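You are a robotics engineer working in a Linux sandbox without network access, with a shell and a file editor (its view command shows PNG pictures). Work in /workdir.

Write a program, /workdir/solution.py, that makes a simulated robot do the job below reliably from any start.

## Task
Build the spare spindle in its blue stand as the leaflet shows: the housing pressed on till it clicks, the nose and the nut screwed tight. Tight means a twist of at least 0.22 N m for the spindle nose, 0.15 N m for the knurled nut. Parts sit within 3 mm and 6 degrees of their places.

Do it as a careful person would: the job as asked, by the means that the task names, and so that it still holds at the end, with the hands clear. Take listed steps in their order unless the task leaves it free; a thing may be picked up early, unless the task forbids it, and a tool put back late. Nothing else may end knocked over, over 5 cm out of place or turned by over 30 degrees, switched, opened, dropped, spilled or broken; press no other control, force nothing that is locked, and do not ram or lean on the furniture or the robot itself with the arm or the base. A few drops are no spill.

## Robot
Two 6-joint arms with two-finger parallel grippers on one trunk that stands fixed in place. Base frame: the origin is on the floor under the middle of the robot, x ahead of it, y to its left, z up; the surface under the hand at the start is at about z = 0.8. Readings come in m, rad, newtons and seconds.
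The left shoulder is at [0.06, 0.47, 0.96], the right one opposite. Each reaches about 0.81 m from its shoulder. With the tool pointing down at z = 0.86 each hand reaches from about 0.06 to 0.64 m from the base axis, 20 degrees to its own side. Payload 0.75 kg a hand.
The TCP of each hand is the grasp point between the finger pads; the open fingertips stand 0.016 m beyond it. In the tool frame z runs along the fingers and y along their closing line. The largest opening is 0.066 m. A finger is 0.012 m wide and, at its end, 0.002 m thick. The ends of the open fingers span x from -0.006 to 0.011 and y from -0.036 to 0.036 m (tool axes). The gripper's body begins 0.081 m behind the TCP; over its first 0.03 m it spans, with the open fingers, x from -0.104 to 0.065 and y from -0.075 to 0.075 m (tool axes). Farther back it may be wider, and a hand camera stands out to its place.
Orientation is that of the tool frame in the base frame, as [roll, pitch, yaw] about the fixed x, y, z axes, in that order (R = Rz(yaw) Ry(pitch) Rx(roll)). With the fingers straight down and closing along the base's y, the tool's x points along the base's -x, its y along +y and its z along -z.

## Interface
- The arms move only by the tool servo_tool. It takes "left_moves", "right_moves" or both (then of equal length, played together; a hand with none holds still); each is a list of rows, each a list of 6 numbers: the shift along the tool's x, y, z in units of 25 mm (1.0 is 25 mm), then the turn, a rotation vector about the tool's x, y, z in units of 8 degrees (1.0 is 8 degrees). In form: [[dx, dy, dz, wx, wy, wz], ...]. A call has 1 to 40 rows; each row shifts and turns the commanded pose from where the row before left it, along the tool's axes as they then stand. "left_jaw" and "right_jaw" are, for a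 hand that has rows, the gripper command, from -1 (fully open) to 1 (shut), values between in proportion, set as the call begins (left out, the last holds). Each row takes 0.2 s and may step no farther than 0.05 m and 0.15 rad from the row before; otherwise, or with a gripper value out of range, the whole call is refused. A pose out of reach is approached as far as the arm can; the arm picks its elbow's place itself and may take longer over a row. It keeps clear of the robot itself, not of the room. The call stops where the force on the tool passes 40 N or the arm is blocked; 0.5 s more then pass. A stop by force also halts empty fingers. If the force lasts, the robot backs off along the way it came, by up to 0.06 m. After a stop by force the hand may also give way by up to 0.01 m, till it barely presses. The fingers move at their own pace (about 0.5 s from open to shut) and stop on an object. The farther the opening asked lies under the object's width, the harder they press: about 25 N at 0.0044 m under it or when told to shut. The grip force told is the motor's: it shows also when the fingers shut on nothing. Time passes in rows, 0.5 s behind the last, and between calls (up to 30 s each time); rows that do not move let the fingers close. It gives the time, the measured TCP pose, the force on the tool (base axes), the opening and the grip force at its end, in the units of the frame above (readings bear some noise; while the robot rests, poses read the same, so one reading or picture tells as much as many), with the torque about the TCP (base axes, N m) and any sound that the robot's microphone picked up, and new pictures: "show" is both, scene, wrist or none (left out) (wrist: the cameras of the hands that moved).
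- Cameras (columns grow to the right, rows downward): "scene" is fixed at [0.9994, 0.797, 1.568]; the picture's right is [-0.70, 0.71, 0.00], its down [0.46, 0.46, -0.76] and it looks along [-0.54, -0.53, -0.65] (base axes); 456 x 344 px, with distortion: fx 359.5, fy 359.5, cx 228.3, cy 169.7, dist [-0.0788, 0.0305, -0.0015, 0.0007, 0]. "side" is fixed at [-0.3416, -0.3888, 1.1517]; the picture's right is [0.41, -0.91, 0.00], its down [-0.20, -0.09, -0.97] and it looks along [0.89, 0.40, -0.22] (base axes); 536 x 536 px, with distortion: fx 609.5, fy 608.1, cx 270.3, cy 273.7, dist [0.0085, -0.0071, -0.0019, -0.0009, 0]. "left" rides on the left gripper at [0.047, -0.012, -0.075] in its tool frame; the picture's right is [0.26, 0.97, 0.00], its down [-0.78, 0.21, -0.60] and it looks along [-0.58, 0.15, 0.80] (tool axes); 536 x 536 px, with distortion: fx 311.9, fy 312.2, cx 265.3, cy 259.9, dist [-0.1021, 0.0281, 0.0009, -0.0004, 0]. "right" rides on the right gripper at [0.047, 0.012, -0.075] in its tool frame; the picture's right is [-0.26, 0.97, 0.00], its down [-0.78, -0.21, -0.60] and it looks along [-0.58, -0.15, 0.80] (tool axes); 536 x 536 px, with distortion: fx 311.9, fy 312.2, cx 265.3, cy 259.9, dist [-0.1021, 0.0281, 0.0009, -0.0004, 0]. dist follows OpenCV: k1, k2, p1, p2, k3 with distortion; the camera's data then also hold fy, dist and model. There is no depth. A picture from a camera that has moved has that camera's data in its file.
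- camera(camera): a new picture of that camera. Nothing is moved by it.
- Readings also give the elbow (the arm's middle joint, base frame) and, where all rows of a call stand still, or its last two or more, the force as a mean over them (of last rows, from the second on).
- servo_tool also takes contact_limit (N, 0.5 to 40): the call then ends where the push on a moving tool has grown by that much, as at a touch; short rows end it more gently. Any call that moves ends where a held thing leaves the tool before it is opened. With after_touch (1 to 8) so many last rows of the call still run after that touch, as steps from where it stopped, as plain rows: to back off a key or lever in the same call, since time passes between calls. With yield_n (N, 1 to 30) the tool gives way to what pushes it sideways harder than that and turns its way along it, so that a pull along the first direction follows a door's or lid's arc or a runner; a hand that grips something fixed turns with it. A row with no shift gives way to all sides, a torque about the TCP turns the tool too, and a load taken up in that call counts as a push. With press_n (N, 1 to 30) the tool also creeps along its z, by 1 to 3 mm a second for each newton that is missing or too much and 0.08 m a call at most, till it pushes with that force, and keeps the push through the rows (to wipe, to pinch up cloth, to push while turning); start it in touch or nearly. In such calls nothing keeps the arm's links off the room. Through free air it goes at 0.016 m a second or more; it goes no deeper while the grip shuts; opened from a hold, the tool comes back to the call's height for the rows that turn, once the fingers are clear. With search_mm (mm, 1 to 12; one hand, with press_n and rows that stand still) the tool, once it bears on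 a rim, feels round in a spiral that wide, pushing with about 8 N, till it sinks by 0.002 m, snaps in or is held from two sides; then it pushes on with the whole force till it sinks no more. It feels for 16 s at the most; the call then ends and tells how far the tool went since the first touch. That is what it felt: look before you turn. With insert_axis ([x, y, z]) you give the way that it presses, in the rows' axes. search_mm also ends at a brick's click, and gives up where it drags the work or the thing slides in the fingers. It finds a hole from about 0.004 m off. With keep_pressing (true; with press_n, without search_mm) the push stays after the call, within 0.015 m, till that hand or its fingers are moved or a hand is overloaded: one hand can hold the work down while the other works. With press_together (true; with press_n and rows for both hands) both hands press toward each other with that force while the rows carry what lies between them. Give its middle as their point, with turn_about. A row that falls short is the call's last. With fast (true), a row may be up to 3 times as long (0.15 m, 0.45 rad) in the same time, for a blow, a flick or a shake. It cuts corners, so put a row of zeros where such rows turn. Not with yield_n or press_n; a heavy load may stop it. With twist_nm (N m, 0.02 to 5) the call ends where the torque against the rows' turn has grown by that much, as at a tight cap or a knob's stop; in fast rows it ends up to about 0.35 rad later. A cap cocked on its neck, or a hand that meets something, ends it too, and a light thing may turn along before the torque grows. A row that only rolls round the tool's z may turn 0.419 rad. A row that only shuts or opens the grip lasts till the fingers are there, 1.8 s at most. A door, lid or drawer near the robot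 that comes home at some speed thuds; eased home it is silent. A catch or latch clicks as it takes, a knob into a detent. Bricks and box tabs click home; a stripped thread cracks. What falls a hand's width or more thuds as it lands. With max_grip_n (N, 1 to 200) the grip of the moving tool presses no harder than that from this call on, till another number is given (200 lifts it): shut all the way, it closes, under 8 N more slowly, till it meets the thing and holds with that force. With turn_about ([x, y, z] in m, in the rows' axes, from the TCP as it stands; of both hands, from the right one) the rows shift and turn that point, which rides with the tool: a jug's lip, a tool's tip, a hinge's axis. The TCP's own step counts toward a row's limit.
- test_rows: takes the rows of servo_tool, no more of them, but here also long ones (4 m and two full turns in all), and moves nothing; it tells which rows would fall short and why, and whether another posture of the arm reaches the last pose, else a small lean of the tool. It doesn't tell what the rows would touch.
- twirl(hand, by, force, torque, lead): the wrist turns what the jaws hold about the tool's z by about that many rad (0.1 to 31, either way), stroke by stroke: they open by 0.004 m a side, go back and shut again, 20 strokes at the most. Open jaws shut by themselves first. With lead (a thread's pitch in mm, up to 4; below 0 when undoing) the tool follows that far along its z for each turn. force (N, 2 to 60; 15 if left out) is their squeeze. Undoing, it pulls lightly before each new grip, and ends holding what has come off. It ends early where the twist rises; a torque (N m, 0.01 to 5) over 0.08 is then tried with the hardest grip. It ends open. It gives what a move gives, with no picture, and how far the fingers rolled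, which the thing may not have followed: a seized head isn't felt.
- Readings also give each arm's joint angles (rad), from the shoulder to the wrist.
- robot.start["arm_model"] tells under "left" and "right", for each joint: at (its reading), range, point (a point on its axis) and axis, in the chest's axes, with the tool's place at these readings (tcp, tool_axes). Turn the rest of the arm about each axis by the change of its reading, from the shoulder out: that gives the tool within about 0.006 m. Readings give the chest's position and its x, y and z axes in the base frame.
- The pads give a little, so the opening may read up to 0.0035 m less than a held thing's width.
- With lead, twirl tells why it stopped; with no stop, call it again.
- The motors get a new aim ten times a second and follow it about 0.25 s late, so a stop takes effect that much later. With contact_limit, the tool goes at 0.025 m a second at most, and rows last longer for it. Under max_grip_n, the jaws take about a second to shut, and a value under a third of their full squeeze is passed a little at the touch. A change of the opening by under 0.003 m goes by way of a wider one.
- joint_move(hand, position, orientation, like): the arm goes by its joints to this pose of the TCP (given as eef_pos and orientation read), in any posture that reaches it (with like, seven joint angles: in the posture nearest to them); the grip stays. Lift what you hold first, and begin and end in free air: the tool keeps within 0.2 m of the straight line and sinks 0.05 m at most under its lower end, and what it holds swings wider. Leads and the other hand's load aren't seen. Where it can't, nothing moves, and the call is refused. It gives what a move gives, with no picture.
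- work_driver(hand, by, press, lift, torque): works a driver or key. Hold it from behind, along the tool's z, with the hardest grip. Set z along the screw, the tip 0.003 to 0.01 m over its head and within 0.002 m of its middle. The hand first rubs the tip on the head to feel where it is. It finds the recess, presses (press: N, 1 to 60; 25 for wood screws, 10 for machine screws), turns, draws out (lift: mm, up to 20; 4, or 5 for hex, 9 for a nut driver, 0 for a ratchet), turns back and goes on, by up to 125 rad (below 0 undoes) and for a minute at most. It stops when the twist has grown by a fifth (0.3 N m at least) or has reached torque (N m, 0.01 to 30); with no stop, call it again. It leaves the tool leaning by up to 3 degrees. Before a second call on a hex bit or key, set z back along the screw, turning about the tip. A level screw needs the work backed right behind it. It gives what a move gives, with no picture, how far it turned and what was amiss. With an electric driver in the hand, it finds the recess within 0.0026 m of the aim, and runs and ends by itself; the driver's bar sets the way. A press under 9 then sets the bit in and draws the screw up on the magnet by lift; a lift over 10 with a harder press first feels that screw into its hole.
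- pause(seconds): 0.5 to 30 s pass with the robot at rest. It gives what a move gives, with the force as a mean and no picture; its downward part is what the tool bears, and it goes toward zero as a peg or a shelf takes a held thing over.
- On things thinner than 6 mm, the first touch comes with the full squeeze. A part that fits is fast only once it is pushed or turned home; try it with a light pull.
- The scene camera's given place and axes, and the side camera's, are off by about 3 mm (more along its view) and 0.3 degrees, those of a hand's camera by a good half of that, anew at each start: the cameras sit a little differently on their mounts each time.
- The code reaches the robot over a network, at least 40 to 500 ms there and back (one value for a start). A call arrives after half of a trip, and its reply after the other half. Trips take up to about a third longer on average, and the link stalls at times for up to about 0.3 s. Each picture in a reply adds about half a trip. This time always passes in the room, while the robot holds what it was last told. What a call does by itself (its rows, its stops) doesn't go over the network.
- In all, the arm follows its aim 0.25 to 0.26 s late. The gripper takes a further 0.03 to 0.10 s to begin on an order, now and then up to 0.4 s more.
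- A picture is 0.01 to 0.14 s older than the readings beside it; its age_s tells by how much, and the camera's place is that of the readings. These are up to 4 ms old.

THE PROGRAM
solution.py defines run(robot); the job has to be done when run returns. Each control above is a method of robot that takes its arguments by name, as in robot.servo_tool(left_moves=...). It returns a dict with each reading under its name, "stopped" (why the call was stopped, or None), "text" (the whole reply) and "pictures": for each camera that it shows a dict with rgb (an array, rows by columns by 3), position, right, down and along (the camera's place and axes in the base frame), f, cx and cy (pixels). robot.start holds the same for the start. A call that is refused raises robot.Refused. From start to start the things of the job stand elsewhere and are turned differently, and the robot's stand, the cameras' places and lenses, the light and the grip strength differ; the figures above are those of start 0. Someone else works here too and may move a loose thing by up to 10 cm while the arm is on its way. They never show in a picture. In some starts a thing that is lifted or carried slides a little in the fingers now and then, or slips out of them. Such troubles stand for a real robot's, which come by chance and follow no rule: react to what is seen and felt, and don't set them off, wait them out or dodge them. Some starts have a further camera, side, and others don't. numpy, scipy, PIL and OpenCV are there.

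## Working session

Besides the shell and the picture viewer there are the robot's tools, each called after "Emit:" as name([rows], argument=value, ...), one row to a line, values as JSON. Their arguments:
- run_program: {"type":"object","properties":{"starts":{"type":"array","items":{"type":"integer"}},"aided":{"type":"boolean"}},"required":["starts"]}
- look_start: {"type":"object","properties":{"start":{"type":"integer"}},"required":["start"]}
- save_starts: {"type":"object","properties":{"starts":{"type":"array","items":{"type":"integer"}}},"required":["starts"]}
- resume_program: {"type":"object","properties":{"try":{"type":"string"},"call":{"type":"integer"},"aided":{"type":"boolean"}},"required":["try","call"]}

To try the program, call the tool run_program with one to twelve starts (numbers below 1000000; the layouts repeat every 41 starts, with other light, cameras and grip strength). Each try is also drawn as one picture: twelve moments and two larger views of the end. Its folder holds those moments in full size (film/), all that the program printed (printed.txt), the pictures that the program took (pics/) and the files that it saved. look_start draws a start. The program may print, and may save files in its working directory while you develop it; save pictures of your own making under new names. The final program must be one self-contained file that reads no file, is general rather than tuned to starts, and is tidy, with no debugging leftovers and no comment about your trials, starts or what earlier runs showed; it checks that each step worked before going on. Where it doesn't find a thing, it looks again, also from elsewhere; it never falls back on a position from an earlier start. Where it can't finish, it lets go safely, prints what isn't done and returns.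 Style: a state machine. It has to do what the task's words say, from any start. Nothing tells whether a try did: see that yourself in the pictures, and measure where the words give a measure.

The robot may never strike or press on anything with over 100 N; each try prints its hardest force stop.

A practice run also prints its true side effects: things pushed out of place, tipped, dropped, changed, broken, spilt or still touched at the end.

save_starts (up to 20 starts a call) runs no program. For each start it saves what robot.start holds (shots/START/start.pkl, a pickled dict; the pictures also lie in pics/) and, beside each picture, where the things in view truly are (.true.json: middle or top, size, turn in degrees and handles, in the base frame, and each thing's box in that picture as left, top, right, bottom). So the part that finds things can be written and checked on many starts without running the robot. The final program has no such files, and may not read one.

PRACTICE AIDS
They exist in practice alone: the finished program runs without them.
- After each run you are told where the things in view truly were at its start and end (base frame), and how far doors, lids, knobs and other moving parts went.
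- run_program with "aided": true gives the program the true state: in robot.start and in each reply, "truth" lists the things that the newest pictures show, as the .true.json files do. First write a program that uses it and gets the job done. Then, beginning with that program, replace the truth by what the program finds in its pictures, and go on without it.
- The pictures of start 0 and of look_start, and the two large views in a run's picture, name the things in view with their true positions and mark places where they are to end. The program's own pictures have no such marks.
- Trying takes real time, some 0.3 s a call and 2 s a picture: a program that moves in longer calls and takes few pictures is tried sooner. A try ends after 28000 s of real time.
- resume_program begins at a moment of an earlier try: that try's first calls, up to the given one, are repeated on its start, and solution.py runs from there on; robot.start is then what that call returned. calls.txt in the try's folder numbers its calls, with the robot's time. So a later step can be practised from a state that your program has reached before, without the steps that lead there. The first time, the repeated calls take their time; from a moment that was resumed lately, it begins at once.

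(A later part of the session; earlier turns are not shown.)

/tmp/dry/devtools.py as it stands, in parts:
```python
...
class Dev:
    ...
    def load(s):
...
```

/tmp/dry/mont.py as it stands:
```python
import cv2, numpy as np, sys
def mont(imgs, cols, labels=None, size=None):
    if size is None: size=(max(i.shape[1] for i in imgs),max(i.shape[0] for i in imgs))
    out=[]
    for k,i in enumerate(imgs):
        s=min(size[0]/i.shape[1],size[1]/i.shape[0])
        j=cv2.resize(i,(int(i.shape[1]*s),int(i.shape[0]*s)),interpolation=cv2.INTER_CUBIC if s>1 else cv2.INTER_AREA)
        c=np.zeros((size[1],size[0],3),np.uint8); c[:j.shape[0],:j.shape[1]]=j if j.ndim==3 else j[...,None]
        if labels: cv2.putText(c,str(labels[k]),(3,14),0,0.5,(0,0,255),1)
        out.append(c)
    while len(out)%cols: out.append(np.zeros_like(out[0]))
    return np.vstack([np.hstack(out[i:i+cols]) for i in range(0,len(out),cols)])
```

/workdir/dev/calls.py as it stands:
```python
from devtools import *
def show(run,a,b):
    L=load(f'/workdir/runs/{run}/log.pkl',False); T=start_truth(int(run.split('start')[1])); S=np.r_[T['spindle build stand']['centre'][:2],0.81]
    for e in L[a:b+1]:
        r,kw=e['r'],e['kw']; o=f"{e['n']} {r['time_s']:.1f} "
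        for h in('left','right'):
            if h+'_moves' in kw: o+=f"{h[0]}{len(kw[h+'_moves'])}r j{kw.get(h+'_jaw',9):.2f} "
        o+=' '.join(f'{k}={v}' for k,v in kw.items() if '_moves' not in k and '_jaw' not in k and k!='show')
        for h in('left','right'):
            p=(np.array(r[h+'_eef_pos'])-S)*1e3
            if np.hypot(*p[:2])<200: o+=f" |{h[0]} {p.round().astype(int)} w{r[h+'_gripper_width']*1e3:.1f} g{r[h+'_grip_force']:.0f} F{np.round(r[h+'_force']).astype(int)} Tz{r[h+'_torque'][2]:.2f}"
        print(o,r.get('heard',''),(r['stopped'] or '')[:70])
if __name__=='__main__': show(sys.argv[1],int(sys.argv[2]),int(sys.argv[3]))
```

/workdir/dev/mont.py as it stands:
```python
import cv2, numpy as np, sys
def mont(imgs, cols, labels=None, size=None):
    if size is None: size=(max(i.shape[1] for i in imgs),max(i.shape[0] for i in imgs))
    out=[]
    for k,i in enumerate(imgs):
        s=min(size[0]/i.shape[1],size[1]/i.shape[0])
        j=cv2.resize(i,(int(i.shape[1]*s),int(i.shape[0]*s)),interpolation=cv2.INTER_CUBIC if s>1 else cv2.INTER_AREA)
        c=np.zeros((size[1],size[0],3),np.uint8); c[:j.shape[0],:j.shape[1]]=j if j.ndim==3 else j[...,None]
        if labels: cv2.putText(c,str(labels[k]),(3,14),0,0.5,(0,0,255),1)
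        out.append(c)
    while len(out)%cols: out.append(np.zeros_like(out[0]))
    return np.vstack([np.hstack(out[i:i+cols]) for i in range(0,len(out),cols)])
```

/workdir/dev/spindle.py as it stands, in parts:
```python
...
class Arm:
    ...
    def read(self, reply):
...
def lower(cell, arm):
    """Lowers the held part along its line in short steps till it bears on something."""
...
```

```bash
cd /workdir/dev; python - <<'E'
from devtools import *
for run in ['040_start85','040_start82','040_start92']:
    L=load(f'/workdir/runs/{run}/log.pkl',False)
    print(run)
    for e in L:
        if e['r'].get('heard'): print(e['n'],e['r']['time_s'],e['r']['heard'],[l for l in e['r']['text'].split('\n') if 'heard' in l.lower() or 'sound' in l.lower()] if 'text' in e['r'] else '')
E
grep -n "== " ../runs/040_start85/notes.txt | sed -n 20,60p | cut -c1-80
```

```text
040_start85
177 419.9 snap ['heard: snap']
290 656.2 pop ['heard: pop']
306 707.7 snap ['heard: snap']
328 774.6 pop ['heard: pop']
329 777.2 snap ['heard: snap']
350 847.3 pop ['heard: pop']
351 849.4 snap ['heard: snap']
040_start82
175 439.6 snap ['heard: snap']
292 667.5 pop ['heard: pop']
305 717.8 snap ['heard: snap']
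335 816.5 pop ['heard: pop']
336 819.0 snap ['heard: snap']
376 963.8 pop ['heard: pop']
378 966.9 snap ['heard: snap']
406 1068.8 pop ['heard: pop']
407 1073.4 snap ['heard: snap']
040_start92
185 439.3 snap ['heard: snap']
309 696.1 pop ['heard: pop']
324 745.9 snap ['heard: snap']
358 864.7 pop ['heard: pop']
108:[104] == LIFT rotor t=286 real=428 cpu=74
110:[106] == ALIGN rotor t=292 real=439 cpu=75
122:[120] == INSERT rotor t=322 real=493 cpu=81
131:[128] == RELEASE rotor t=330 real=516 cpu=82
132:[131] == CHECK rotor t=338 real=525 cpu=82
135:[132] == PLAN motor housing t=339 real=529 cpu=83
137:[132] == GRIP motor housing t=339 real=529 cpu=84
145:[143] == LIFT motor housing t=368 real=554 cpu=86
147:[145] == ALIGN motor housing t=371 real=561 cpu=86
155:[155] == INSERT motor housing t=396 real=593 cpu=90
178:[177] == RELEASE motor housing t=420 real=647 cpu=91
179:[180] == CHECK motor housing t=427 real=654 cpu=92
182:[181] == PLAN cooling fan t=428 real=658 cpu=92
184:[181] == GRIP cooling fan t=428 real=659 cpu=93
192:[192] == LIFT cooling fan t=458 real=689 cpu=95
194:[194] == ALIGN cooling fan t=461 real=695 cpu=96
202:[204] == INSERT cooling fan t=484 real=729 cpu=99
216:[217] == RELEASE cooling fan t=497 real=758 cpu=101
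217:[220] == CHECK cooling fan t=506 real=769 cpu=101
220:[221] == PLAN large bearing t=506 real=773 cpu=102
222:[221] == GRIP large bearing t=506 real=773 cpu=102
230:[231] == LIFT large bearing t=534 real=796 cpu=104
232:[233] == ALIGN large bearing t=537 real=801 cpu=105
240:[244] == INSERT large bearing t=570 real=849 cpu=112
253:[256] == RELEASE large bearing t=582 real=877 cpu=113
254:[259] == CHECK large bearing t=590 real=885 cpu=114
257:[260] == PLAN spindle nose t=590 real=889 cpu=114
259:[260] == GRIP spindle nose t=590 real=889 cpu=115
267:[270] == LIFT spindle nose t=622 real=925 cpu=121
269:[272] == ALIGN spindle nose t=624 real=931 cpu=122
277:[282] == INSERT spindle nose t=647 real=965 cpu=125
289:[293] == RELEASE spindle nose t=659 real=993 cpu=126
290:[296] == CHECK spindle nose t=668 real=1004 cpu=126
292:[297] == SCREW spindle nose t=669 real=1008 cpu=127
345:[365] == RECOVER spindle nose t=902 real=1526 cpu=155
346:[367] == SCREW spindle nose t=903 real=1527 cpu=155
365:[400] == RECOVER spindle nose t=1021 real=1759 cpu=179
366:[402] == SCREW spindle nose t=1022 real=1760 cpu=179
377:[427] == RECOVER spindle nose t=1113 real=1902 cpu=201
378:[429] == SCREW spindle nose t=1115 real=1903 cpu=201
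415:[480] == RECOVER spindle nose t=1289 real=2250 cpu=228
```

```bash
cd /workdir/dev; sed -n 277,291p ../runs/040_start85/notes.txt | cut -c1-200; python calls.py 040_start85 286 308 | cut -c1-220; sed -n 155,178p ../runs/040_start85/notes.txt | cut -c1-200;
```

```text
[282] == INSERT spindle nose t=647 real=965 cpu=125
[283] lower [-0.3 -0.3] 179.4 [0.4 0.6] [4.1 3.1 0.7] 
[284] lower [-1.2 -0.3] 168.2 [0.4 0.7] [3.9 4.9 1. ] 
[285] lower [-0.4  0. ] 158.3 [ 0.4 -0.1] [4.4 3.8 0.3] 
[286] lower [-0.6  0.4] 144.8 [-0.5 -0.1] [3.5 2.8 1.4] 
[287] lower [-0.4 -0.5] 132.9 [-0.6 -0.6] [-0.1  1.1  0.4] 
[288] lower [-0.4  0.3] 122.5 [-0.5 -0.6] [2.5 1.5 2. ] 
[289] lower [-0.1  0.1] 117.1 [-0.   0.1] [-5.3 -4.1 -3.6] 
[290] lower [0.5 0.5] 116.3 [-0.1 -0.2] [1.4 2.3 8.1] pop
[291] lower [0.9 0.9] 116.4 [-0.5 -0.6] [ 0.8 -0.3  8.3] pop
[292] lower [1.2 1.4] 116.5 [-0.8 -0.7] [-0.9 -2.3  9.9] pop
[293] #62 insert [  0.8   0.6 113.8] tilt [0.  0.5] inhand [ 1.8 -0.3  0.7] lean 52 stand:43/0.81 nose:241/0.73 stand:30/0.69 nose:137/0.71 r:0.70,0.2mm l:0.64,0.4mm
[293] == RELEASE spindle nose t=659 real=993 cpu=126
[296] == CHECK spindle nose t=668 real=1004 cpu=126
[297] #63 find_on_spindle<check [  0.4  -0.2 113.5] tilt [-0.1  0. ] stand:37/0.81 nose:249/0.74 stand:30/0.69 nose:199/0.75 r:0.70,0.4mm l:0.68,0.2mm
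286 651.4 r4r j1.00  |l [-65  42 248] w48.1 g0 F[-2  1  0] Tz0.01 |r [-13   4 167] w54.0 g33 F[4 3 1] Tz-0.01  
287 653.1 r5r j1.00  |l [-65  42 248] w48.1 g0 F[-1  1  0] Tz-0.01 |r [-13   3 155] w54.0 g32 F[0 1 0] Tz0.00  
288 654.3 r3r j1.00  |l [-65  42 248] w48.1 g0 F[-1  2  0] Tz-0.02 |r [-13   4 145] w54.0 g33 F[2 2 2] Tz-0.01  
289 655.4 r2r j1.00  |l [-65  42 248] w48.1 g0 F[-2  0  0] Tz0.02 |r [-13   4 140] w53.5 g34 F[-5 -4 -4] Tz0.13  
290 656.2 r1r j1.00  |l [-64  42 248] w48.1 g0 F[-1  1  0] Tz-0.01 |r [-12   4 139] w53.5 g33 F[1 2 8] Tz0.06 pop 
291 657.2 r2r j1.00  |l [-64  42 248] w48.1 g0 F[-1  1  0] Tz0.01 |r [-12   5 139] w53.5 g33 F[1 0 8] Tz0.03  
292 658.1 r1r j1.00  |l [-64  42 248] w48.1 g0 F[-1  2  0] Tz-0.04 |r [-12   5 139] w53.5 g33 F[-1 -2 10] Tz-0.03  
293 659.0 l1r j-0.44 r1r j1.00  |l [-64  42 248] w48.1 g0 F[-1  2  0] Tz-0.02 |r [-12   5 139] w53.5 g33 F[ 1 -2  7] Tz-0.03  
294 660.7 r1r j1.00  |l [-64  42 247] w48.1 g0 F[-2  1  0] Tz0.03 |r [-12   5 139] w53.5 g32 F[-3 -2 -2] Tz-0.02  
295 662.2 r3r j-1.00  |l [-64  41 247] w48.1 g0 F[0 1 0] Tz0.01 |r [-13   6 140] w66.2 g0 F[ 0 -1 -1] Tz0.01  
296 668.0 r25r j-1.00  |l [-64  41 247] w48.1 g0 F[-1  1  0] Tz0.00 |r [-45 -31 186] w66.2 g0 F[5 5 0] Tz0.01  
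297 668.8 l1r j-0.44 r1r j-1.00  |l [-64  41 247] w48.1 g0 F[-2  2  0] Tz-0.02 |r [-45 -31 186] w66.2 g0 F[ 4  6 -1] Tz-0.01  
298 679.5 l30r j-0.44  |r [-45 -33 187] w66.2 g0 F[3 4 0] Tz0.02  
299 696.7 r40r j-1.00  |r [-16 -36 231] w66.2 g0 F[2 1 2] Tz-0.04  
300 699.3 r10r j-1.00  |r [-28 -27  71] w66.2 g0 F[-4 -3  2] Tz-0.07  
301 700.2 r1r j-1.00  |r [-28 -27  70] w66.2 g0 F[-4 -3  1] Tz-0.04  
302 702.9 r7r j-1.00  |r [-24  -7  71] w66.2 g0 F[-6 -3  2] Tz0.07  
303 703.7 r1r j-1.00  |r [-25  -6  71] w66.2 g0 F[-4 -4  2] Tz0.05  
304 705.3 r2r j-1.00  |r [-21  -4  69] w66.2 g0 F[-5 -4  1] Tz0.05  
305 706.3 r2r j-1.00  |r [-19  -1  72] w66.2 g0 F[-6 -5  2] Tz0.07  
306 707.7 r1r j1.00 max_grip_n=200 |r [-20  -1  72] w50.7 g33 F[-1  0  0] Tz-0.17 snap 
307 708.5 r1r j1.00  |r [-20  -1  72] w50.7 g33 F[0 0 0] Tz-0.11  
308 714.6 l25r j-1.00  |l [-26  10 177] w65.9 g0 F[-4  3 -1] Tz-0.02 |r [-20  -1  72] w50.7 g33 F[2 1 0] Tz-0.04  
[155] == INSERT motor housing t=396 real=593 cpu=90
[156] lower [-0.1  0.4] 183.6 [-0.1  0. ] [ 2.3 -2.7 -1.8] 
[157] lower [ 0.2 -0.1] 180.8 [-0.1  0. ] [ 2.9 -1.1 -2.5] 
[158] lower [-0.9  0.6] 166.8 [ 0.2 -0.2] [ 3.1 -2.8 -1.5] 
[159] lower [0.6 0.7] 157.1 [ 0.1 -0.1] [ 2.9 -1.9 -2.5] 
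[160] lower [-0.1  1.2] 139.1 [ 0.1 -0. ] [ 4.4 -3.1 -2.6] 
[161] lower [-0.7  0.9] 125.6 [-0.2  0.2] [ 2.5 -2.8 -2.5] 
[162] lower [-2.2  1.5] 111.1 [-0.4  0.3] [ 1.8 -1.4 -3. ] 
[163] lower [-0.4  1.4] 105.8 [-0.6  0.8] [-1.2  1.  -3.9] 
[164] lower [-0.5  1.5] 103.8 [-0.5  0.8] [ 1.  -0.3 -2.9] 
[165] lower [0.7 1.3] 92.0 [-0.7  0.5] [-1.2  0.  -1.7] 
[166] lower [-0.5  0.7] 80.8 [-0.1  0.2] [ 0.8 -1.1 -1.5] 
[167] lower [-0.4 -0.1] 67.5 [0.  0.1] [ 1.4 -0.3 -1.4] 
[168] lower [-0.7  0.4] 56.0 [-0.   0.1] [ 1.5 -0.8 -2. ] 
[169] lower [-0.3 -0.1] 49.7 [-0.1  0.3] [ 0.4 -0.6 -0.3] 
[170] lower [-0.3 -0.4] 49.4 [-0.1  0.4] [-0.9 -0.2  2.5] 
[171] lower [-0.4 -0.8] 45.5 [-0.2  0. ] [ 0.8 -0.5 -0.3] 
[172] lower [ 0.1 -1.1] 45.4 [-0.5  0.1] [ 0.7 -0.6  2.2] 
[173] lower [ 0.3 -1.5] 45.3 [-0.5  0.2] [-0.3 -0.2  2.2] 
[174] #41 insert [ 0.8 -0.4 45. ] tilt [ 0.1 -0.3] inhand [ 0.4  0.1 -0.9] lean 44 stand:145/0.71 housing:726/0.73 stand:15/0.73 housing:204/0.69 l:0.73,0.7mm r:0.62,0.4mm
[175] press [ 1.2 -0.9 44.8] [-0.3 -0.2  4.1]
[176] press [ 1.4 -1.6 44.7] [-0.6  0.6  4.8]
[177] press [ 1.9 -2.1 44.3] [-2.9  3.4  9.6]
[177] == RELEASE motor housing t=420 real=647 cpu=91
```

```bash
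cd /workdir/dev; python - <<'E'
from devtools import *
import glob
for f in sorted(glob.glob('/workdir/runs/0[23]*/log.pkl')):
    try: L=load(f,False)
    except Exception as e: continue
    h=[(e['n'],e['r']['heard']) for e in L if e['r'].get('heard')]
    if h: print(f.split('/')[3],len(L),h)
E
cat ../runs/040_start85/printed.txt | tail -30
```

```text
022_start7 155 [(146, 'snap')]
024_start7 86 [(80, 'pop')]
SCREW: the left hand lost the spindle nose
SCREW: the left hand lost the spindle nose
SCREW: the left hand lost the spindle nose
SCREW: the left hand lost the spindle nose
left: 5 sim 1291 real 2251 calls 482
```

```bash
cd /workdir/dev; python calls.py 024_start7 74 85 | cut -c1-200; echo; python calls.py 040_start82 289 293 | cut -c1-200;python calls.py 040_start82 303 306 | cut -c1-200; python calls.py 040_start82 333 337 | cut -c1-200; echo; python calls.py 040_start92 305 312 | cut -c1-200;python calls.py 040_start92 322 325 | cut -c1-200;  python calls.py 040_start92 356 360 | cut -c1-200; tail -25 ../runs/024_start7/printed.txt | cut -c1-200
```

```text
74 539.4 r3r j1.00  |l [-42  58 234] w52.0 g0 F[0 2 0] Tz0.02 |r [  3  -6 185] w54.4 g33 F[1 0 1] Tz0.00  
75 540.7 r3r j1.00  |l [-42  58 234] w52.0 g0 F[-1  1  0] Tz0.00 |r [  2  -7 176] w54.4 g32 F[0 1 0] Tz0.00  
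76 541.9 r3r j1.00  |l [-41  59 232] w52.3 g0 F[ 0  3 -1] Tz-0.05 |r [  4  -6 166] w54.4 g33 F[ 1  1 10] Tz0.14  
77 543.2 r3r j1.00  |l [-41  59 227] w52.4 g0 F[-1  3 -8] Tz-0.08 |r [  4  -8 158] w54.4 g33 F[ 2 -1  8] Tz0.19  
78 544.4 r3r j1.00  |l [-41  60 224] w52.4 g0 F[-2  3 -9] Tz-0.11 |r [  4  -8 151] w54.4 g33 F[ 1 -2 12] Tz0.18  
79 545.7 r3r j1.00  |l [-41  59 225] w52.4 g0 F[ 0  1 -1] Tz-0.01 |r [  2  -7 137] w54.4 g33 F[ 1  0 10] Tz-0.05  
80 546.7 r2r j1.00  |l [-41  58 225] w52.4 g0 F[-1  1 -1] Tz-0.03 |r [  2  -6 137] w54.4 g33 F[-1  0 15] Tz-0.07 pop 
81 547.6 r1r j1.00  |l [-41  59 225] w52.4 g0 F[-1  0 -1] Tz-0.05 |r [  3  -6 137] w54.4 g33 F[ 0 -1 15] Tz-0.01  
82 548.4 r1r j1.00  |l [-41  59 225] w52.4 g0 F[ 0  1 -1] Tz-0.03 |r [  3  -6 137] w54.4 g33 F[-1  0 17] Tz-0.07  
83 549.6 seconds=0.5 |l [-41  58 226] w52.4 g0 F[ 0  0 -1] Tz0.00 |r [  3  -5 137] w54.4 g33 F[-2 -1 16] Tz-0.02  
84 550.4 l1r j-0.58 r1r j1.00  |l [-41  58 226] w52.4 g0 F[ 0  0 -1] Tz0.02 |r [  3  -6 137] w54.4 g32 F[-2 -1 15] Tz0.01  
85 550.4 camera=right |l [-41  58 226] w52.4 g0 F[ 0  0 -1] Tz0.02 |r [  3  -6 137] w54.4 g32 F[-2 -1 15] Tz0.01  

289 664.6 r1r j1.00  |l [-33  66 240] w45.3 g0 F[-1  1  0] Tz0.02 |r [ -5   3 144] w54.6 g33 F[0 2 1] Tz-0.06  
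290 665.6 r1r j1.00  |l [-33  66 240] w45.3 g0 F[-1  1  1] Tz0.01 |r [ -5   3 143] w54.6 g33 F[1 0 5] Tz-0.07  
291 666.5 r1r j1.00  |l [-33  66 240] w45.3 g0 F[0 1 0] Tz-0.03 |r [ -5   4 143] w54.6 g32 F[-1 -2  6] Tz-0.02  
292 667.5 l1r j-0.36 r1r j1.00  |l [-33  66 240] w45.3 g0 F[0 2 0] Tz-0.01 |r [ -5   4 143] w54.6 g33 F[-2 -1 10] Tz0.02 pop 
293 669.5 r1r j1.00  |l [-33  66 240] w45.3 g0 F[-1  1  0] Tz0.05 |r [ -5   3 143] w54.6 g33 F[ 0  0 -4] Tz-0.01  
303 715.4 r1r j-1.00  |r [ -3 -25  78] w65.9 g0 F[-2 -4  2] Tz0.10  
304 716.3 r1r j-1.00  |r [ -1 -22  76] w65.9 g0 F[-3 -4  2] Tz0.07  
305 717.8 r1r j1.00 max_grip_n=200 |r [ -1 -21  76] w51.7 g33 F[2 1 1] Tz0.04 snap 
306 718.7 r1r j1.00  |r [ -1 -21  76] w51.7 g33 F[0 0 0] Tz0.06  
333 809.0 l15r j1.00 max_grip_n=16 fast=True |l [  8  16 141] w54.1 g14 F[-6  9  1] Tz0.27 |r [ -1 -21  77] w50.8 g30 F[0 1 0] Tz-0.31  
334 811.3 l7r j-1.00 fast=True |l [  2  14 136] w66.2 g0 F[-4  7 -2] Tz-0.01 |r [ -1 -21  77] w50.8 g30 F[-1  0 -1] Tz-0.01  
335 816.5 l15r j1.00 max_grip_n=16 fast=True |l [ 13  21 141] w51.4 g14 F[-1  5 10] Tz0.01 |r [  0 -22  76] w50.8 g30 F[-2 -2  0] Tz-0.12 pop 
336 819.0 l7r j-1.00 fast=True |l [  4  13 136] w65.9 g0 F[-4  6 -1] Tz-0.03 |r [ -1 -21  77] w50.8 g30 F[-1  0  0] Tz-0.02 snap 
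337 824.3 l15r j1.00 max_grip_n=16 fast=True |l [ 12  21 141] w51.5 g15 F[-7 12  3] Tz0.11 |r [  0 -22  77] w50.8 g30 F[-3 -3  1] Tz-0.14  

305 691.9 r3r j1.00  |l [-38  60 248] w53.7 g0 F[-2  1  0] Tz-0.01 |r [ -6  -1 158] w54.5 g22 F[2 1 1] Tz-0.03  
306 693.2 r3r j1.00  |l [-38  60 248] w53.7 g0 F[-1  1  0] Tz-0.02 |r [ -7   0 146] w54.5 g22 F[1 0 1] Tz-0.01  
307 694.2 r1r j1.00  |l [-38  60 247] w53.7 g0 F[0 1 0] Tz-0.01 |r [ -7   0 142] w54.5 g22 F[0 1 1] Tz0.00  
308 695.2 r1r j1.00  |l [-38  60 247] w53.7 g0 F[-1  1  0] Tz0.00 |r [ -6   1 140] w54.5 g22 F[-1  0  3] Tz-0.01  
309 696.1 r1r j1.00  |l [-38  60 247] w53.7 g0 F[-1  1  0] Tz-0.03 |r [ -6   1 140] w54.5 g22 F[-1  0  7] Tz-0.01 pop 
310 697.1 r1r j1.00  |l [-38  60 247] w53.7 g0 F[-1  1 -1] Tz-0.02 |r [ -6   1 140] w54.5 g22 F[-2 -2  7] Tz-0.02  
311 698.0 l1r j-0.64 r1r j1.00  |l [-38  60 247] w53.7 g0 F[-1  1  0] Tz0.05 |r [ -6   1 140] w54.5 g22 F[-2 -2  7] Tz-0.04  
312 700.1 r1r j1.00  |l [-38  60 247] w53.7 g0 F[0 1 0] Tz-0.02 |r [ -6   1 140] w54.5 g22 F[1 1 3] Tz-0.06  
322 743.5 l1r j-1.00  |l [-5 17 86] w65.7 g0 F[-2  2  2] Tz-0.02  
323 744.5 l1r j-1.00  |l [-3 15 87] w65.7 g0 F[-3  3  2] Tz0.03  
324 745.9 l1r j1.00 max_grip_n=200 |l [-3 15 87] w51.5 g22 F[-1  1  1] Tz0.04 snap 
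325 746.9 l1r j1.00  |l [-3 15 87] w51.5 g22 F[-1  1  0] Tz-0.01  
356 857.4 r15r j1.00 max_grip_n=16 fast=True |l [-7 14 88] w51.0 g20 F[-5  5  3] Tz-0.13 |r [  8   0 137] w53.4 g10 F[ 5 -4  0] Tz0.23  
357 860.5 r7r j-1.00 fast=True |l [-4 15 87] w50.5 g20 F[-2  2  1] Tz-0.11 |r [ -1   5 137] w66.0 g0 F[-6 -7 -2] Tz-0.03  
358 864.7 r15r j1.00 max_grip_n=16 fast=True |l [-4 12 98] w0.0 g18 F[0 0 1] Tz0.03 |r [ -3   1 139] w12.5 g0 F[1 2 0] Tz0.01 pop stopped in row 15 (right hand): the held thing left the tool; the comm
359 865.8 r1r j1.00  |l [-4 12 98] w0.0 g18 F[0 0 1] Tz0.00 |r [ -3   2 138] w0.0 g17 F[2 3 0] Tz-0.03  
360 867.5 r3r j-1.00 max_grip_n=200 |l [-5 12 97] w0.0 g17 F[0 0 1] Tz0.03 |r [ -2   2 138] w65.6 g0 F[0 0 0] Tz0.01  
resuming /workdir/ckpt/7_408.3.pkl 407.8 cooling fan
```

```bash
cd /workdir/dev; python - <<'E'
from devtools import *
for run in ['022_start7','024_start7','025_start7','030_start7']:
    try: L=load(f'/workdir/runs/{run}/log.pkl',False)
    except Exception as e: print(run,e); continue
    print(run,len(L),L[0]['r'].keys())
    k=[e for e in L if e['r'].get('truth')]
    print(len(k))
    if k:
        t=k[-1]['r']['truth']; print(type(t), [x for x in (t if isinstance(t,list) else t.values()) if 'hous' in str(x)[:200]][:1])
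E
ls ../runs | tr '\n' ' '
```

```text
022_start7 155 dict_keys(['stopped', 'text', 'time_s', 'left_eef_pos', 'left_orientation', 'left_force', 'left_mean force', 'left_torque', 'left_gripper_width', 'left_grip_force', 'left_joint angles', 'left_elbow', 'right_eef_pos', 'right_orientation', 'right_force', 'right_mean force', 'right_torque', 'right_gripper_width', 'right_grip_force', 'right_joint angles', 'right_elbow', 'chest position', 'chest axes', 'truth', 'pictures', 'arm_model'])
155
<class 'list'> [{'name': 'motor housing', 'centre': [0.395, -0.01, 0.892], 'size': [0.052, 0.052, 0.075], 'yaw': 21.0, 'tilt': 0, 'foot_top_z': [0.854, 0.929]}]
024_start7 86 dict_keys(['stopped', 'text', 'time_s', 'left_eef_pos', 'left_orientation', 'left_force', 'left_mean force', 'left_torque', 'left_gripper_width', 'left_grip_force', 'left_joint angles', 'left_elbow', 'right_eef_pos', 'right_orientation', 'right_force', 'right_mean force', 'right_torque', 'right_gripper_width', 'right_grip_force', 'right_joint angles', 'right_elbow', 'chest position', 'chest axes', 'truth', 'pictures', 'arm_model'])
86
<class 'list'> [{'name': 'motor housing', 'centre': [0.396, -0.009, 0.892], 'size': [0.052, 0.052, 0.075], 'yaw': 21.0, 'tilt': 0, 'foot_top_z': [0.854, 0.929]}]
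025_start7 48 dict_keys(['stopped', 'text', 'time_s', 'left_eef_pos', 'left_orientation', 'left_force', 'left_mean force', 'left_torque', 'left_gripper_width', 'left_grip_force', 'left_joint angles', 'left_elbow', 'right_eef_pos', 'right_orientation', 'right_force', 'right_mean force', 'right_torque', 'right_gripper_width', 'right_grip_force', 'right_joint angles', 'right_elbow', 'chest position', 'chest axes', 'truth', 'pictures', 'arm_model'])
48
<class 'list'> [{'name': 'motor housing', 'centre': [0.396, -0.011, 0.893], 'size': [0.052, 0.052, 0.075], 'yaw': -46.0, 'tilt': 1, 'foot_top_z': [0.855, 0.93]}]
030_start7 6 dict_keys(['stopped', 'text', 'time_s', 'left_eef_pos', 'left_orientation', 'left_force', 'left_mean force', 'left_torque', 'left_gripper_width', 'left_grip_force', 'left_joint angles', 'left_elbow', 'right_eef_pos', 'right_orientation', 'right_force', 'right_mean force', 'right_torque', 'right_gripper_width', 'right_grip_force', 'right_joint angles', 'right_elbow', 'chest position', 'chest axes', 'truth', 'pictures', 'arm_model'])
6
<class 'list'> [{'name': 'motor housing', 'centre': [0.395, -0.01, 0.891], 'size': [0.052, 0.052, 0.075], 'yaw': -148.0, 'tilt': 0, 'foot_top_z': [0.854, 0.929]}]
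004_start1 005_start1 006_start1 007_start1 008_start0 008_start13 008_start3 009_start0 009_start3 010_start0 011_start1 012_start1 013_start1 014_start1 015_start0 016_start0 017_start0 018_start0 019_start0 020_start0 021_start7 022_start7 023_start7 024_start7 025_start7 026_start7 027_start7 028_start7 029_start7 030_start7 031_start7 032_start0 032_start1 032_start2 032_start3 032_start4 032_start5 033_start7 034_start7 035_start7 036_start7 037_start7 038_start0 038_start12 038_start23 038_start7 039_start45 039_start51 039_start54 039_start58 039_start59 039_start61 039_start65 039_start69 039_start72 039_start75 039_start76 039_start79 040_start82 040_start85 040_start86 040_start92 
```

```bash
cd /workdir/dev; python - <<'E'
from devtools import *
def tr(e,names):
    o=''
    for x in e['r'].get('truth') or []:
        if x['name'] in names: o+=f" {x['name'].split()[-1]}:{x['centre']} y{x.get('yaw')} t{x.get('tilt')} {x.get('foot_top_z')}"
    return o
L=load('/workdir/runs/022_start7/log.pkl',False)
for e in L[138:150]: print(e['n'],e['r'].get('heard'),e['r']['left_force'],e['r']['right_force'],tr(e,['motor housing','rear cover']))
L=load('/workdir/runs/024_start7/log.pkl',False)
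for e in L[76:]: print(e['n'],e['r'].get('heard'),tr(e,['motor housing','rear cover','spindle nose','rotor']))
print(L[80]['r']['text'][-600:])
E
tail -3 ../runs/02[4-9]_start7/calls.txt | cut -c1-150
```

```text
138 None [0.3, -0.8, -2.4] [-1.0, -0.6, -0.4]  cover:[0.396, -0.01, 0.848] y-33.0 t0 [0.835, 0.861] housing:[0.395, -0.01, 0.941] y20.0 t3 [0.902, 0.98]
139 None [0.6, -0.4, -2.5] [0.2, -0.2, -0.7]  cover:[0.396, -0.01, 0.848] y-33.0 t0 [0.835, 0.861] housing:[0.395, -0.01, 0.935] y20.0 t3 [0.896, 0.975]
140 None [0.3, -1.8, -2.3] [-0.4, -0.9, 0.7]  cover:[0.396, -0.01, 0.848] y-33.0 t0 [0.835, 0.861] housing:[0.394, -0.009, 0.926] y20.0 t3 [0.887, 0.966]
141 None [1.0, -2.6, -2.3] [0.0, -1.0, 1.3]  cover:[0.396, -0.01, 0.848] y-33.0 t0 [0.835, 0.861] housing:[0.394, -0.009, 0.917] y20.0 t3 [0.878, 0.956]
142 None [0.6, -1.5, -2.3] [-0.3, -0.6, 0.0]  cover:[0.396, -0.01, 0.848] y-33.0 t0 [0.835, 0.861] housing:[0.394, -0.009, 0.906] y20.0 t3 [0.867, 0.946]
143 None [-1.2, -0.7, -1.5] [0.5, -1.6, 0.4]  cover:[0.396, -0.01, 0.848] y-33.0 t0 [0.835, 0.861] housing:[0.394, -0.008, 0.896] y20.0 t3 [0.857, 0.936]
144 None [-0.9, -0.3, 0.2] [-0.3, -0.9, -0.3]  cover:[0.396, -0.01, 0.848] y-33.0 t0 [0.835, 0.861] housing:[0.395, -0.009, 0.893] y20.0 t3 [0.854, 0.933]
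145 None [0.5, -2.1, 4.0] [-0.2, -0.4, -0.5]  cover:[0.396, -0.01, 0.848] y-33.0 t0 [0.835, 0.861] housing:[0.395, -0.009, 0.893] y20.0 t3 [0.854, 0.932]
146 snap [0.7, -3.1, 3.7] [0.4, -0.3, -0.4]  cover:[0.395, -0.01, 0.848] y-33.0 t1 [0.835, 0.862] housing:[0.395, -0.01, 0.892] y21.0 t1 [0.854, 0.93]
147 None [-0.7, -1.9, 4.4] [-0.4, -0.8, 0.3]  cover:[0.395, -0.01, 0.848] y-33.0 t1 [0.835, 0.862] housing:[0.395, -0.01, 0.892] y21.0 t1 [0.854, 0.93]
148 None [0.0, -1.6, 3.5] [-0.1, -0.6, 0.0]  cover:[0.395, -0.01, 0.848] y-32.0 t1 [0.835, 0.862] housing:[0.395, -0.01, 0.892] y21.0 t1 [0.854, 0.93]
149 None [-0.5, -1.9, 3.8] [-0.3, -1.6, -0.8]  cover:[0.395, -0.01, 0.848] y-32.0 t1 [0.835, 0.862] housing:[0.395, -0.01, 0.892] y21.0 t1 [0.854, 0.93]
76 None  cover:[0.395, -0.01, 0.848] y-32.0 t0 [0.835, 0.861] rotor:[0.396, -0.009, 0.917] y-170.0 t1 [0.839, 0.995] housing:[0.395, -0.01, 0.892] y20.0 t0 [0.854, 0.929] nose:[0.397, -0.01, 0.971] y-81.0 t1 [0.952, 0.989]
77 None  cover:[0.395, -0.01, 0.848] y-32.0 t0 [0.835, 0.861] rotor:[0.396, -0.01, 0.917] y-170.0 t1 [0.839, 0.995] housing:[0.395, -0.01, 0.892] y20.0 t0 [0.854, 0.929] nose:[0.397, -0.011, 0.962] y-81.0 t1 [0.944, 0.981]
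78 None  cover:[0.395, -0.01, 0.848] y-32.0 t0 [0.835, 0.861] rotor:[0.396, -0.01, 0.917] y-170.0 t1 [0.839, 0.995] housing:[0.395, -0.01, 0.892] y20.0 t0 [0.854, 0.929] nose:[0.397, -0.011, 0.956] y-82.0 t2 [0.937, 0.975]
79 None  cover:[0.395, -0.01, 0.848] y-32.0 t0 [0.835, 0.861] rotor:[0.395, -0.01, 0.917] y-170.0 t0 [0.839, 0.995] housing:[0.395, -0.01, 0.892] y21.0 t0 [0.854, 0.929] nose:[0.395, -0.01, 0.942] y-81.0 t0 [0.924, 0.96]
80 pop  cover:[0.395, -0.01, 0.848] y-31.0 t0 [0.835, 0.861] rotor:[0.396, -0.009, 0.917] y-170.0 t0 [0.839, 0.995] housing:[0.396, -0.01, 0.892] y21.0 t0 [0.854, 0.929] nose:[0.396, -0.009, 0.942] y-80.0 t0 [0.923, 0.96]
81 None  cover:[0.395, -0.01, 0.848] y-31.0 t0 [0.835, 0.861] rotor:[0.396, -0.009, 0.917] y-170.0 t0 [0.839, 0.995] housing:[0.396, -0.01, 0.892] y21.0 t0 [0.854, 0.929] nose:[0.396, -0.009, 0.942] y-80.0 t0 [0.923, 0.96]
82 None  cover:[0.396, -0.01, 0.848] y-31.0 t0 [0.835, 0.861] rotor:[0.396, -0.009, 0.917] y-169.0 t0 [0.839, 0.995] housing:[0.396, -0.009, 0.892] y21.0 t1 [0.854, 0.93] nose:[0.396, -0.009, 0.942] y-80.0 t1 [0.923, 0.96]
83 None  cover:[0.396, -0.01, 0.848] y-31.0 t0 [0.835, 0.861] rotor:[0.396, -0.009, 0.917] y-169.0 t0 [0.839, 0.995] housing:[0.396, -0.009, 0.892] y21.0 t1 [0.854, 0.93] nose:[0.396, -0.009, 0.942] y-80.0 t1 [0.923, 0.96]
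84 None  cover:[0.396, -0.01, 0.848] y-31.0 t0 [0.835, 0.861] rotor:[0.396, -0.009, 0.917] y-169.0 t0 [0.839, 0.995] housing:[0.396, -0.009, 0.892] y21.0 t1 [0.854, 0.929] nose:[0.396, -0.009, 0.942] y-80.0 t1 [0.923, 0.96]
85 None  cover:[0.396, -0.01, 0.848] y-31.0 t0 [0.835, 0.861] rotor:[0.396, -0.009, 0.917] y-169.0 t0 [0.839, 0.995] housing:[0.396, -0.009, 0.892] y21.0 t0 [0.854, 0.929] nose:[0.396, -0.009, 0.942] y-80.0 t0 [0.923, 0.96]
nt angles: [0.976, 0.105, 0.0, 1.689, -0.061, 0.634, -0.066]
left_elbow: [0.11, 0.3954, 1.2524]
right_eef_pos: [0.3974, -0.016, 0.9473]
right_orientation: [-3.094, 0.419, -2.222]
right_force: [-1.1, -0.5, 15.2]
right_torque: [-0.13, 0.04, -0.07]
right_gripper_width: 0.0544
right_grip_force: 32.6
right_joint angles: [0.955, 0.485, 0.0, 1.312, -0.077, 0.929, 0.077]
right_elbow: [0.1718, -0.3136, 1.199]
right joints allow a turn about the tool's z of: [2.967, -3.142]
chest position: [-0.0002, -0.0002, 0.9599]
chest axes: [[1.0, 0.0, 0.0003], [0.0, 1.0, 0.0001], [-0.0003, -0.0001, 1.0]]
heard: poptail: option used in invalid context -- 3
```

```bash
cd /workdir/dev; python - <<'E'
from devtools import *
def tr(e,names):
    o=''
    for x in e['r'].get('truth') or []:
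        if x['name'] in names: o+=f" {x['name'].split()[-1]}: y{x.get('yaw')} t{x.get('tilt')} z{x.get('foot_top_z')[0]}"
    return o
for r in [25,26,27,28,29,30,31,33,34,35,36,37]:
    try: L=load(f'/workdir/runs/0{r}_start7/log.pkl',False)
    except Exception as e: print(r,'none'); continue
    print(r,len(L),open(f'/workdir/runs/0{r}_start7/calls.txt').read().count('\n'), 't0',L[0]['r']['time_s'], any('heard' in e['r']['text'] for e in L))
    for e in L[::max(1,len(L)//3)]+[L[-1]]: print('   ',e['n'],e['r']['time_s'],tr(e,['motor housing','rear cover','spindle nose']))
E
grep -c -i "heard\|snap\|pop" ../runs/0[23]*_start7/calls.txt; head -c 600 ../runs/037_start7/calls.txt
```

```text
25 48 357 t0 549.2 False
    0 549.2  cover: y-31.0 t0 z0.835 housing: y21.0 t0 z0.854 nose: y-80.0 t0 z0.923
    16 588.3  cover: y-31.0 t2 z0.835 housing: y21.0 t2 z0.853 nose: y161.0 t2 z0.923
    32 636.7  cover: y-32.0 t0 z0.835 housing: y7.0 t0 z0.855 nose: y65.0 t0 z0.924
    47 673.2  cover: y-32.0 t0 z0.835 housing: y-46.0 t1 z0.855 nose: y-30.0 t1 z0.923
26 85 394 t0 549.2 False
    0 549.2  cover: y-31.0 t0 z0.835 housing: y21.0 t0 z0.854 nose: y-80.0 t0 z0.923
    28 641.6  cover: y-34.0 t0 z0.835 housing: y14.0 t1 z0.855 nose: y11.0 t1 z0.923
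    56 737.5  cover: y-36.0 t0 z0.835 housing: y8.0 t1 z0.854 nose: y33.0 t1 z0.921
    84 833.3  cover: y-39.0 t0 z0.835 housing: y1.0 t1 z0.854 nose: y56.0 t1 z0.919
    84 833.3  cover: y-39.0 t0 z0.835 housing: y1.0 t1 z0.854 nose: y56.0 t1 z0.919
27 60 435 t0 769.2 False
    0 769.2  cover: y-37.0 t0 z0.835 housing: y6.0 t1 z0.854 nose: y-79.0 t1 z0.921
    20 827.8  cover: y-39.0 t0 z0.835 housing: y-54.0 t0 z0.854 nose: y-99.0 t0 z0.919
    40 885.9  cover: y-70.0 t0 z0.835 housing: y82.0 t0 z0.854 nose: y1.0 t0 z0.919
    59 936.3  cover: y-98.0 t0 z0.835 housing: y-178.0 t0 z0.854 nose: y100.0 t0 z0.919
28 96 505 t0 864.9 False
    0 864.9  cover: y-51.0 t0 z0.835 housing: y-147.0 t0 z0.854 nose: y132.0 t1 z0.919
    32 932.1  cover: y-51.0 t0 z0.835 housing: y-147.0 t0 z0.854 nose: y132.0 t0 z0.919
    64 992.5  cover: y-51.0 t0 z0.835 housing: y-148.0 t0 z0.854 nose: y132.0 t0 z0.919
    95 1041.6  cover: y-51.0 t0 z0.835 housing: y-148.0 t0 z0.854 nose: y132.0 t0 z0.919
29 73 563 t0 1014.3 False
    0 1014.3  cover: y-51.0 t0 z0.835 housing: y-148.0 t0 z0.854 nose: y132.0 t0 z0.919
    24 1060.8  cover: y-51.0 t0 z0.835 housing: y-148.0 t0 z0.854 nose: y132.0 t0 z0.919
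    48 1100.7  cover: y-51.0 t0 z0.835 housing: y-148.0 t0 z0.854 nose: y132.0 t0 z0.919
    72 1136.5  cover: y-51.0 t0 z0.835 housing: y-148.0 t0 z0.854 nose: y132.0 t0 z0.919
    72 1136.5  cover: y-51.0 t0 z0.835 housing: y-148.0 t0 z0.854 nose: y132.0 t0 z0.919
30 6 566 t0 1135.5 False
    0 1135.5  cover: y-51.0 t0 z0.835 housing: y-148.0 t0 z0.854 nose: y132.0 t0 z0.919
    2 1139.2  cover: y-51.0 t0 z0.835 housing: y-148.0 t0 z0.854 nose: y132.0 t0 z0.919
    4 1144.5  cover: y-51.0 t0 z0.835 housing: y-148.0 t0 z0.854 nose: y132.0 t0 z0.919
    5 1145.6  cover: y-51.0 t0 z0.835 housing: y-148.0 t0 z0.854 nose: y132.0 t0 z0.919
31 11 571 t0 1135.5 False
    0 1135.5  cover: y-51.0 t0 z0.835 housing: y-148.0 t0 z0.854 nose: y132.0 t0 z0.919
    3 1150.6  cover: y-51.0 t0 z0.835 housing: y-148.0 t0 z0.854 nose: y132.0 t0 z0.919
    6 1160.7  cover: y-51.0 t0 z0.835 housing: y-148.0 t0 z0.855 nose: y132.0 t0 z0.92
    9 1162.7  cover: y-51.0 t0 z0.835 housing: y-148.0 t0 z0.855 nose: y132.0 t0 z0.92
    10 1164.8  cover: y-51.0 t0 z0.835 housing: y-148.0 t0 z0.855 nose: y132.0 t0 z0.92
33 4 574 t0 1164.8 False
    0 1164.8  cover: y-51.0 t0 z0.835 housing: y-148.0 t0 z0.855 nose: y132.0 t0 z0.92
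    1 1166.3  cover: y-51.0 t0 z0.835 housing: y-148.0 t0 z0.855 nose: y132.0 t0 z0.92
    2 1171.3  cover: y-51.0 t0 z0.835 housing: y-148.0 t0 z0.855 nose: y132.0 t0 z0.92
    3 1184.3  cover: y-51.0 t0 z0.835 housing: y-148.0 t0 z0.855 nose: y132.0 t0 z0.92
    3 1184.3  cover: y-51.0 t0 z0.835 housing: y-148.0 t0 z0.855 nose: y132.0 t0 z0.92
34 58 628 t0 1164.8 False
    0 1164.8  cover: y-51.0 t0 z0.835 housing: y-148.0 t0 z0.855 nose: y132.0 t0 z0.92
    19 1231.6  cover: y-51.0 t0 z0.835 housing: y-147.0 t0 z0.855 nose: y132.0 t0 z0.92
    38 1311.1  cover: y-51.0 t0 z0.835 housing: y-147.0 t0 z0.855 nose: y132.0 t0 z0.92
    57 1385.1  cover: y-51.0 t0 z0.835 housing: y-146.0 t0 z0.855 nose: y133.0 t0 z0.92
    57 1385.1  cover: y-51.0 t0 z0.835 housing: y-146.0 t0 z0.855 nose: y133.0 t0 z0.92
35 45 672 t0 1385.3 False
    0 1385.3  cover: y-51.0 t0 z0.835 housing: y-147.0 t0 z0.855 nose: y132.0 t0 z0.92
    15 1416.5  cover: y-51.0 t0 z0.835 housing: y-147.0 t1 z0.854 nose: y133.0 t1 z0.92
    30 1447.4  cover: y-51.0 t0 z0.835 housing: y-146.0 t1 z0.854 nose: y133.0 t1 z0.919
    44 1457.0  cover: y-51.0 t0 z0.835 housing: y-146.0 t1 z0.854 nose: y134.0 t1 z0.919
36 44 671 t0 1385.3 False
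    0 1385.3  cover: y-51.0 t0 z0.835 housing: y-147.0 t0 z0.855 nose: y132.0 t0 z0.92
    14 1411.1  cover: y-51.0 t0 z0.835 housing: y-147.0 t0 z0.855 nose: y132.0 t0 z0.92
    28 1442.1  cover: y-51.0 t0 z0.835 housing: y-148.0 t0 z0.855 nose: y132.0 t0 z0.92
    42 1457.3  cover: y-51.0 t0 z0.835 housing: y-148.0 t0 z0.855 nose: y132.0 t0 z0.92
    43 1457.3  cover: y-51.0 t0 z0.835 housing: y-148.0 t0 z0.855 nose: y132.0 t0 z0.92
37 52 679 t0 1385.3 False
    0 1385.3  cover: y-51.0 t0 z0.835 housing: y-147.0 t0 z0.855 nose: y132.0 t0 z0.92
    17 1442.2  cover: y-50.0 t0 z0.835 housing: y-146.0 t1 z0.855 nose: y134.0 t1 z0.92
    34 1503.7  cover: y-50.0 t0 z0.835 housing: y-146.0 t0 z0.855 nose: y134.0 t0 z0.92
    51 1540.2  cover: y-50.0 t0 z0.835 housing: y-146.0 t0 z0.855 nose: y134.0 t0 z0.92
    51 1540.2  cover: y-50.0 t0 z0.835 housing: y-146.0 t0 z0.855 nose: y134.0 t0 z0.92
../runs/021_start7/calls.txt:0
../runs/022_start7/calls.txt:0
../runs/023_start7/calls.txt:0
../runs/024_start7/calls.txt:0
../runs/025_start7/calls.txt:0
../runs/026_start7/calls.txt:0
../runs/027_start7/calls.txt:0
../runs/028_start7/calls.txt:0
../runs/029_start7/calls.txt:0
../runs/030_start7/calls.txt:0
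../runs/031_start7/calls.txt:0
../runs/033_start7/calls.txt:0
../runs/034_start7/calls.txt:0
../runs/035_start7/calls.txt:0
../runs/036_start7/calls.txt:0
../runs/037_start7/calls.txt:0
../runs/038_start7/calls.txt:0
1 1.0 s servo_tool
2 6.3 s servo_tool
3 10.1 s servo_tool
4 10.9 s servo_tool
5 15.3 s servo_tool
6 16.1 s servo_tool
7 23.5 s servo_tool
8 24.2 s servo_tool
9 27.4 s servo_tool
10 30.8 s servo_tool
11 31.6 s servo_tool
12 36.2 s servo_tool
13 37.0 s servo_tool
14 42.5 s servo_tool
15 43.3 s servo_tool
16 46.6 s servo_tool
17 47.7 s pause
18 56.4 s servo_tool
19 58.0 s servo_tool
20 58.8 s servo_tool
21 61.0 s servo_tool
22 62.7 s servo_tool
23 63.5 s servo_tool
24 64.9 s servo_tool
25 65.7 s servo_tool
26 67.2 s servo_tool
27 70.9 s servo_tool
28 71.7 s servo_tool
29 72.1 s camera
30 73.3 s p
```

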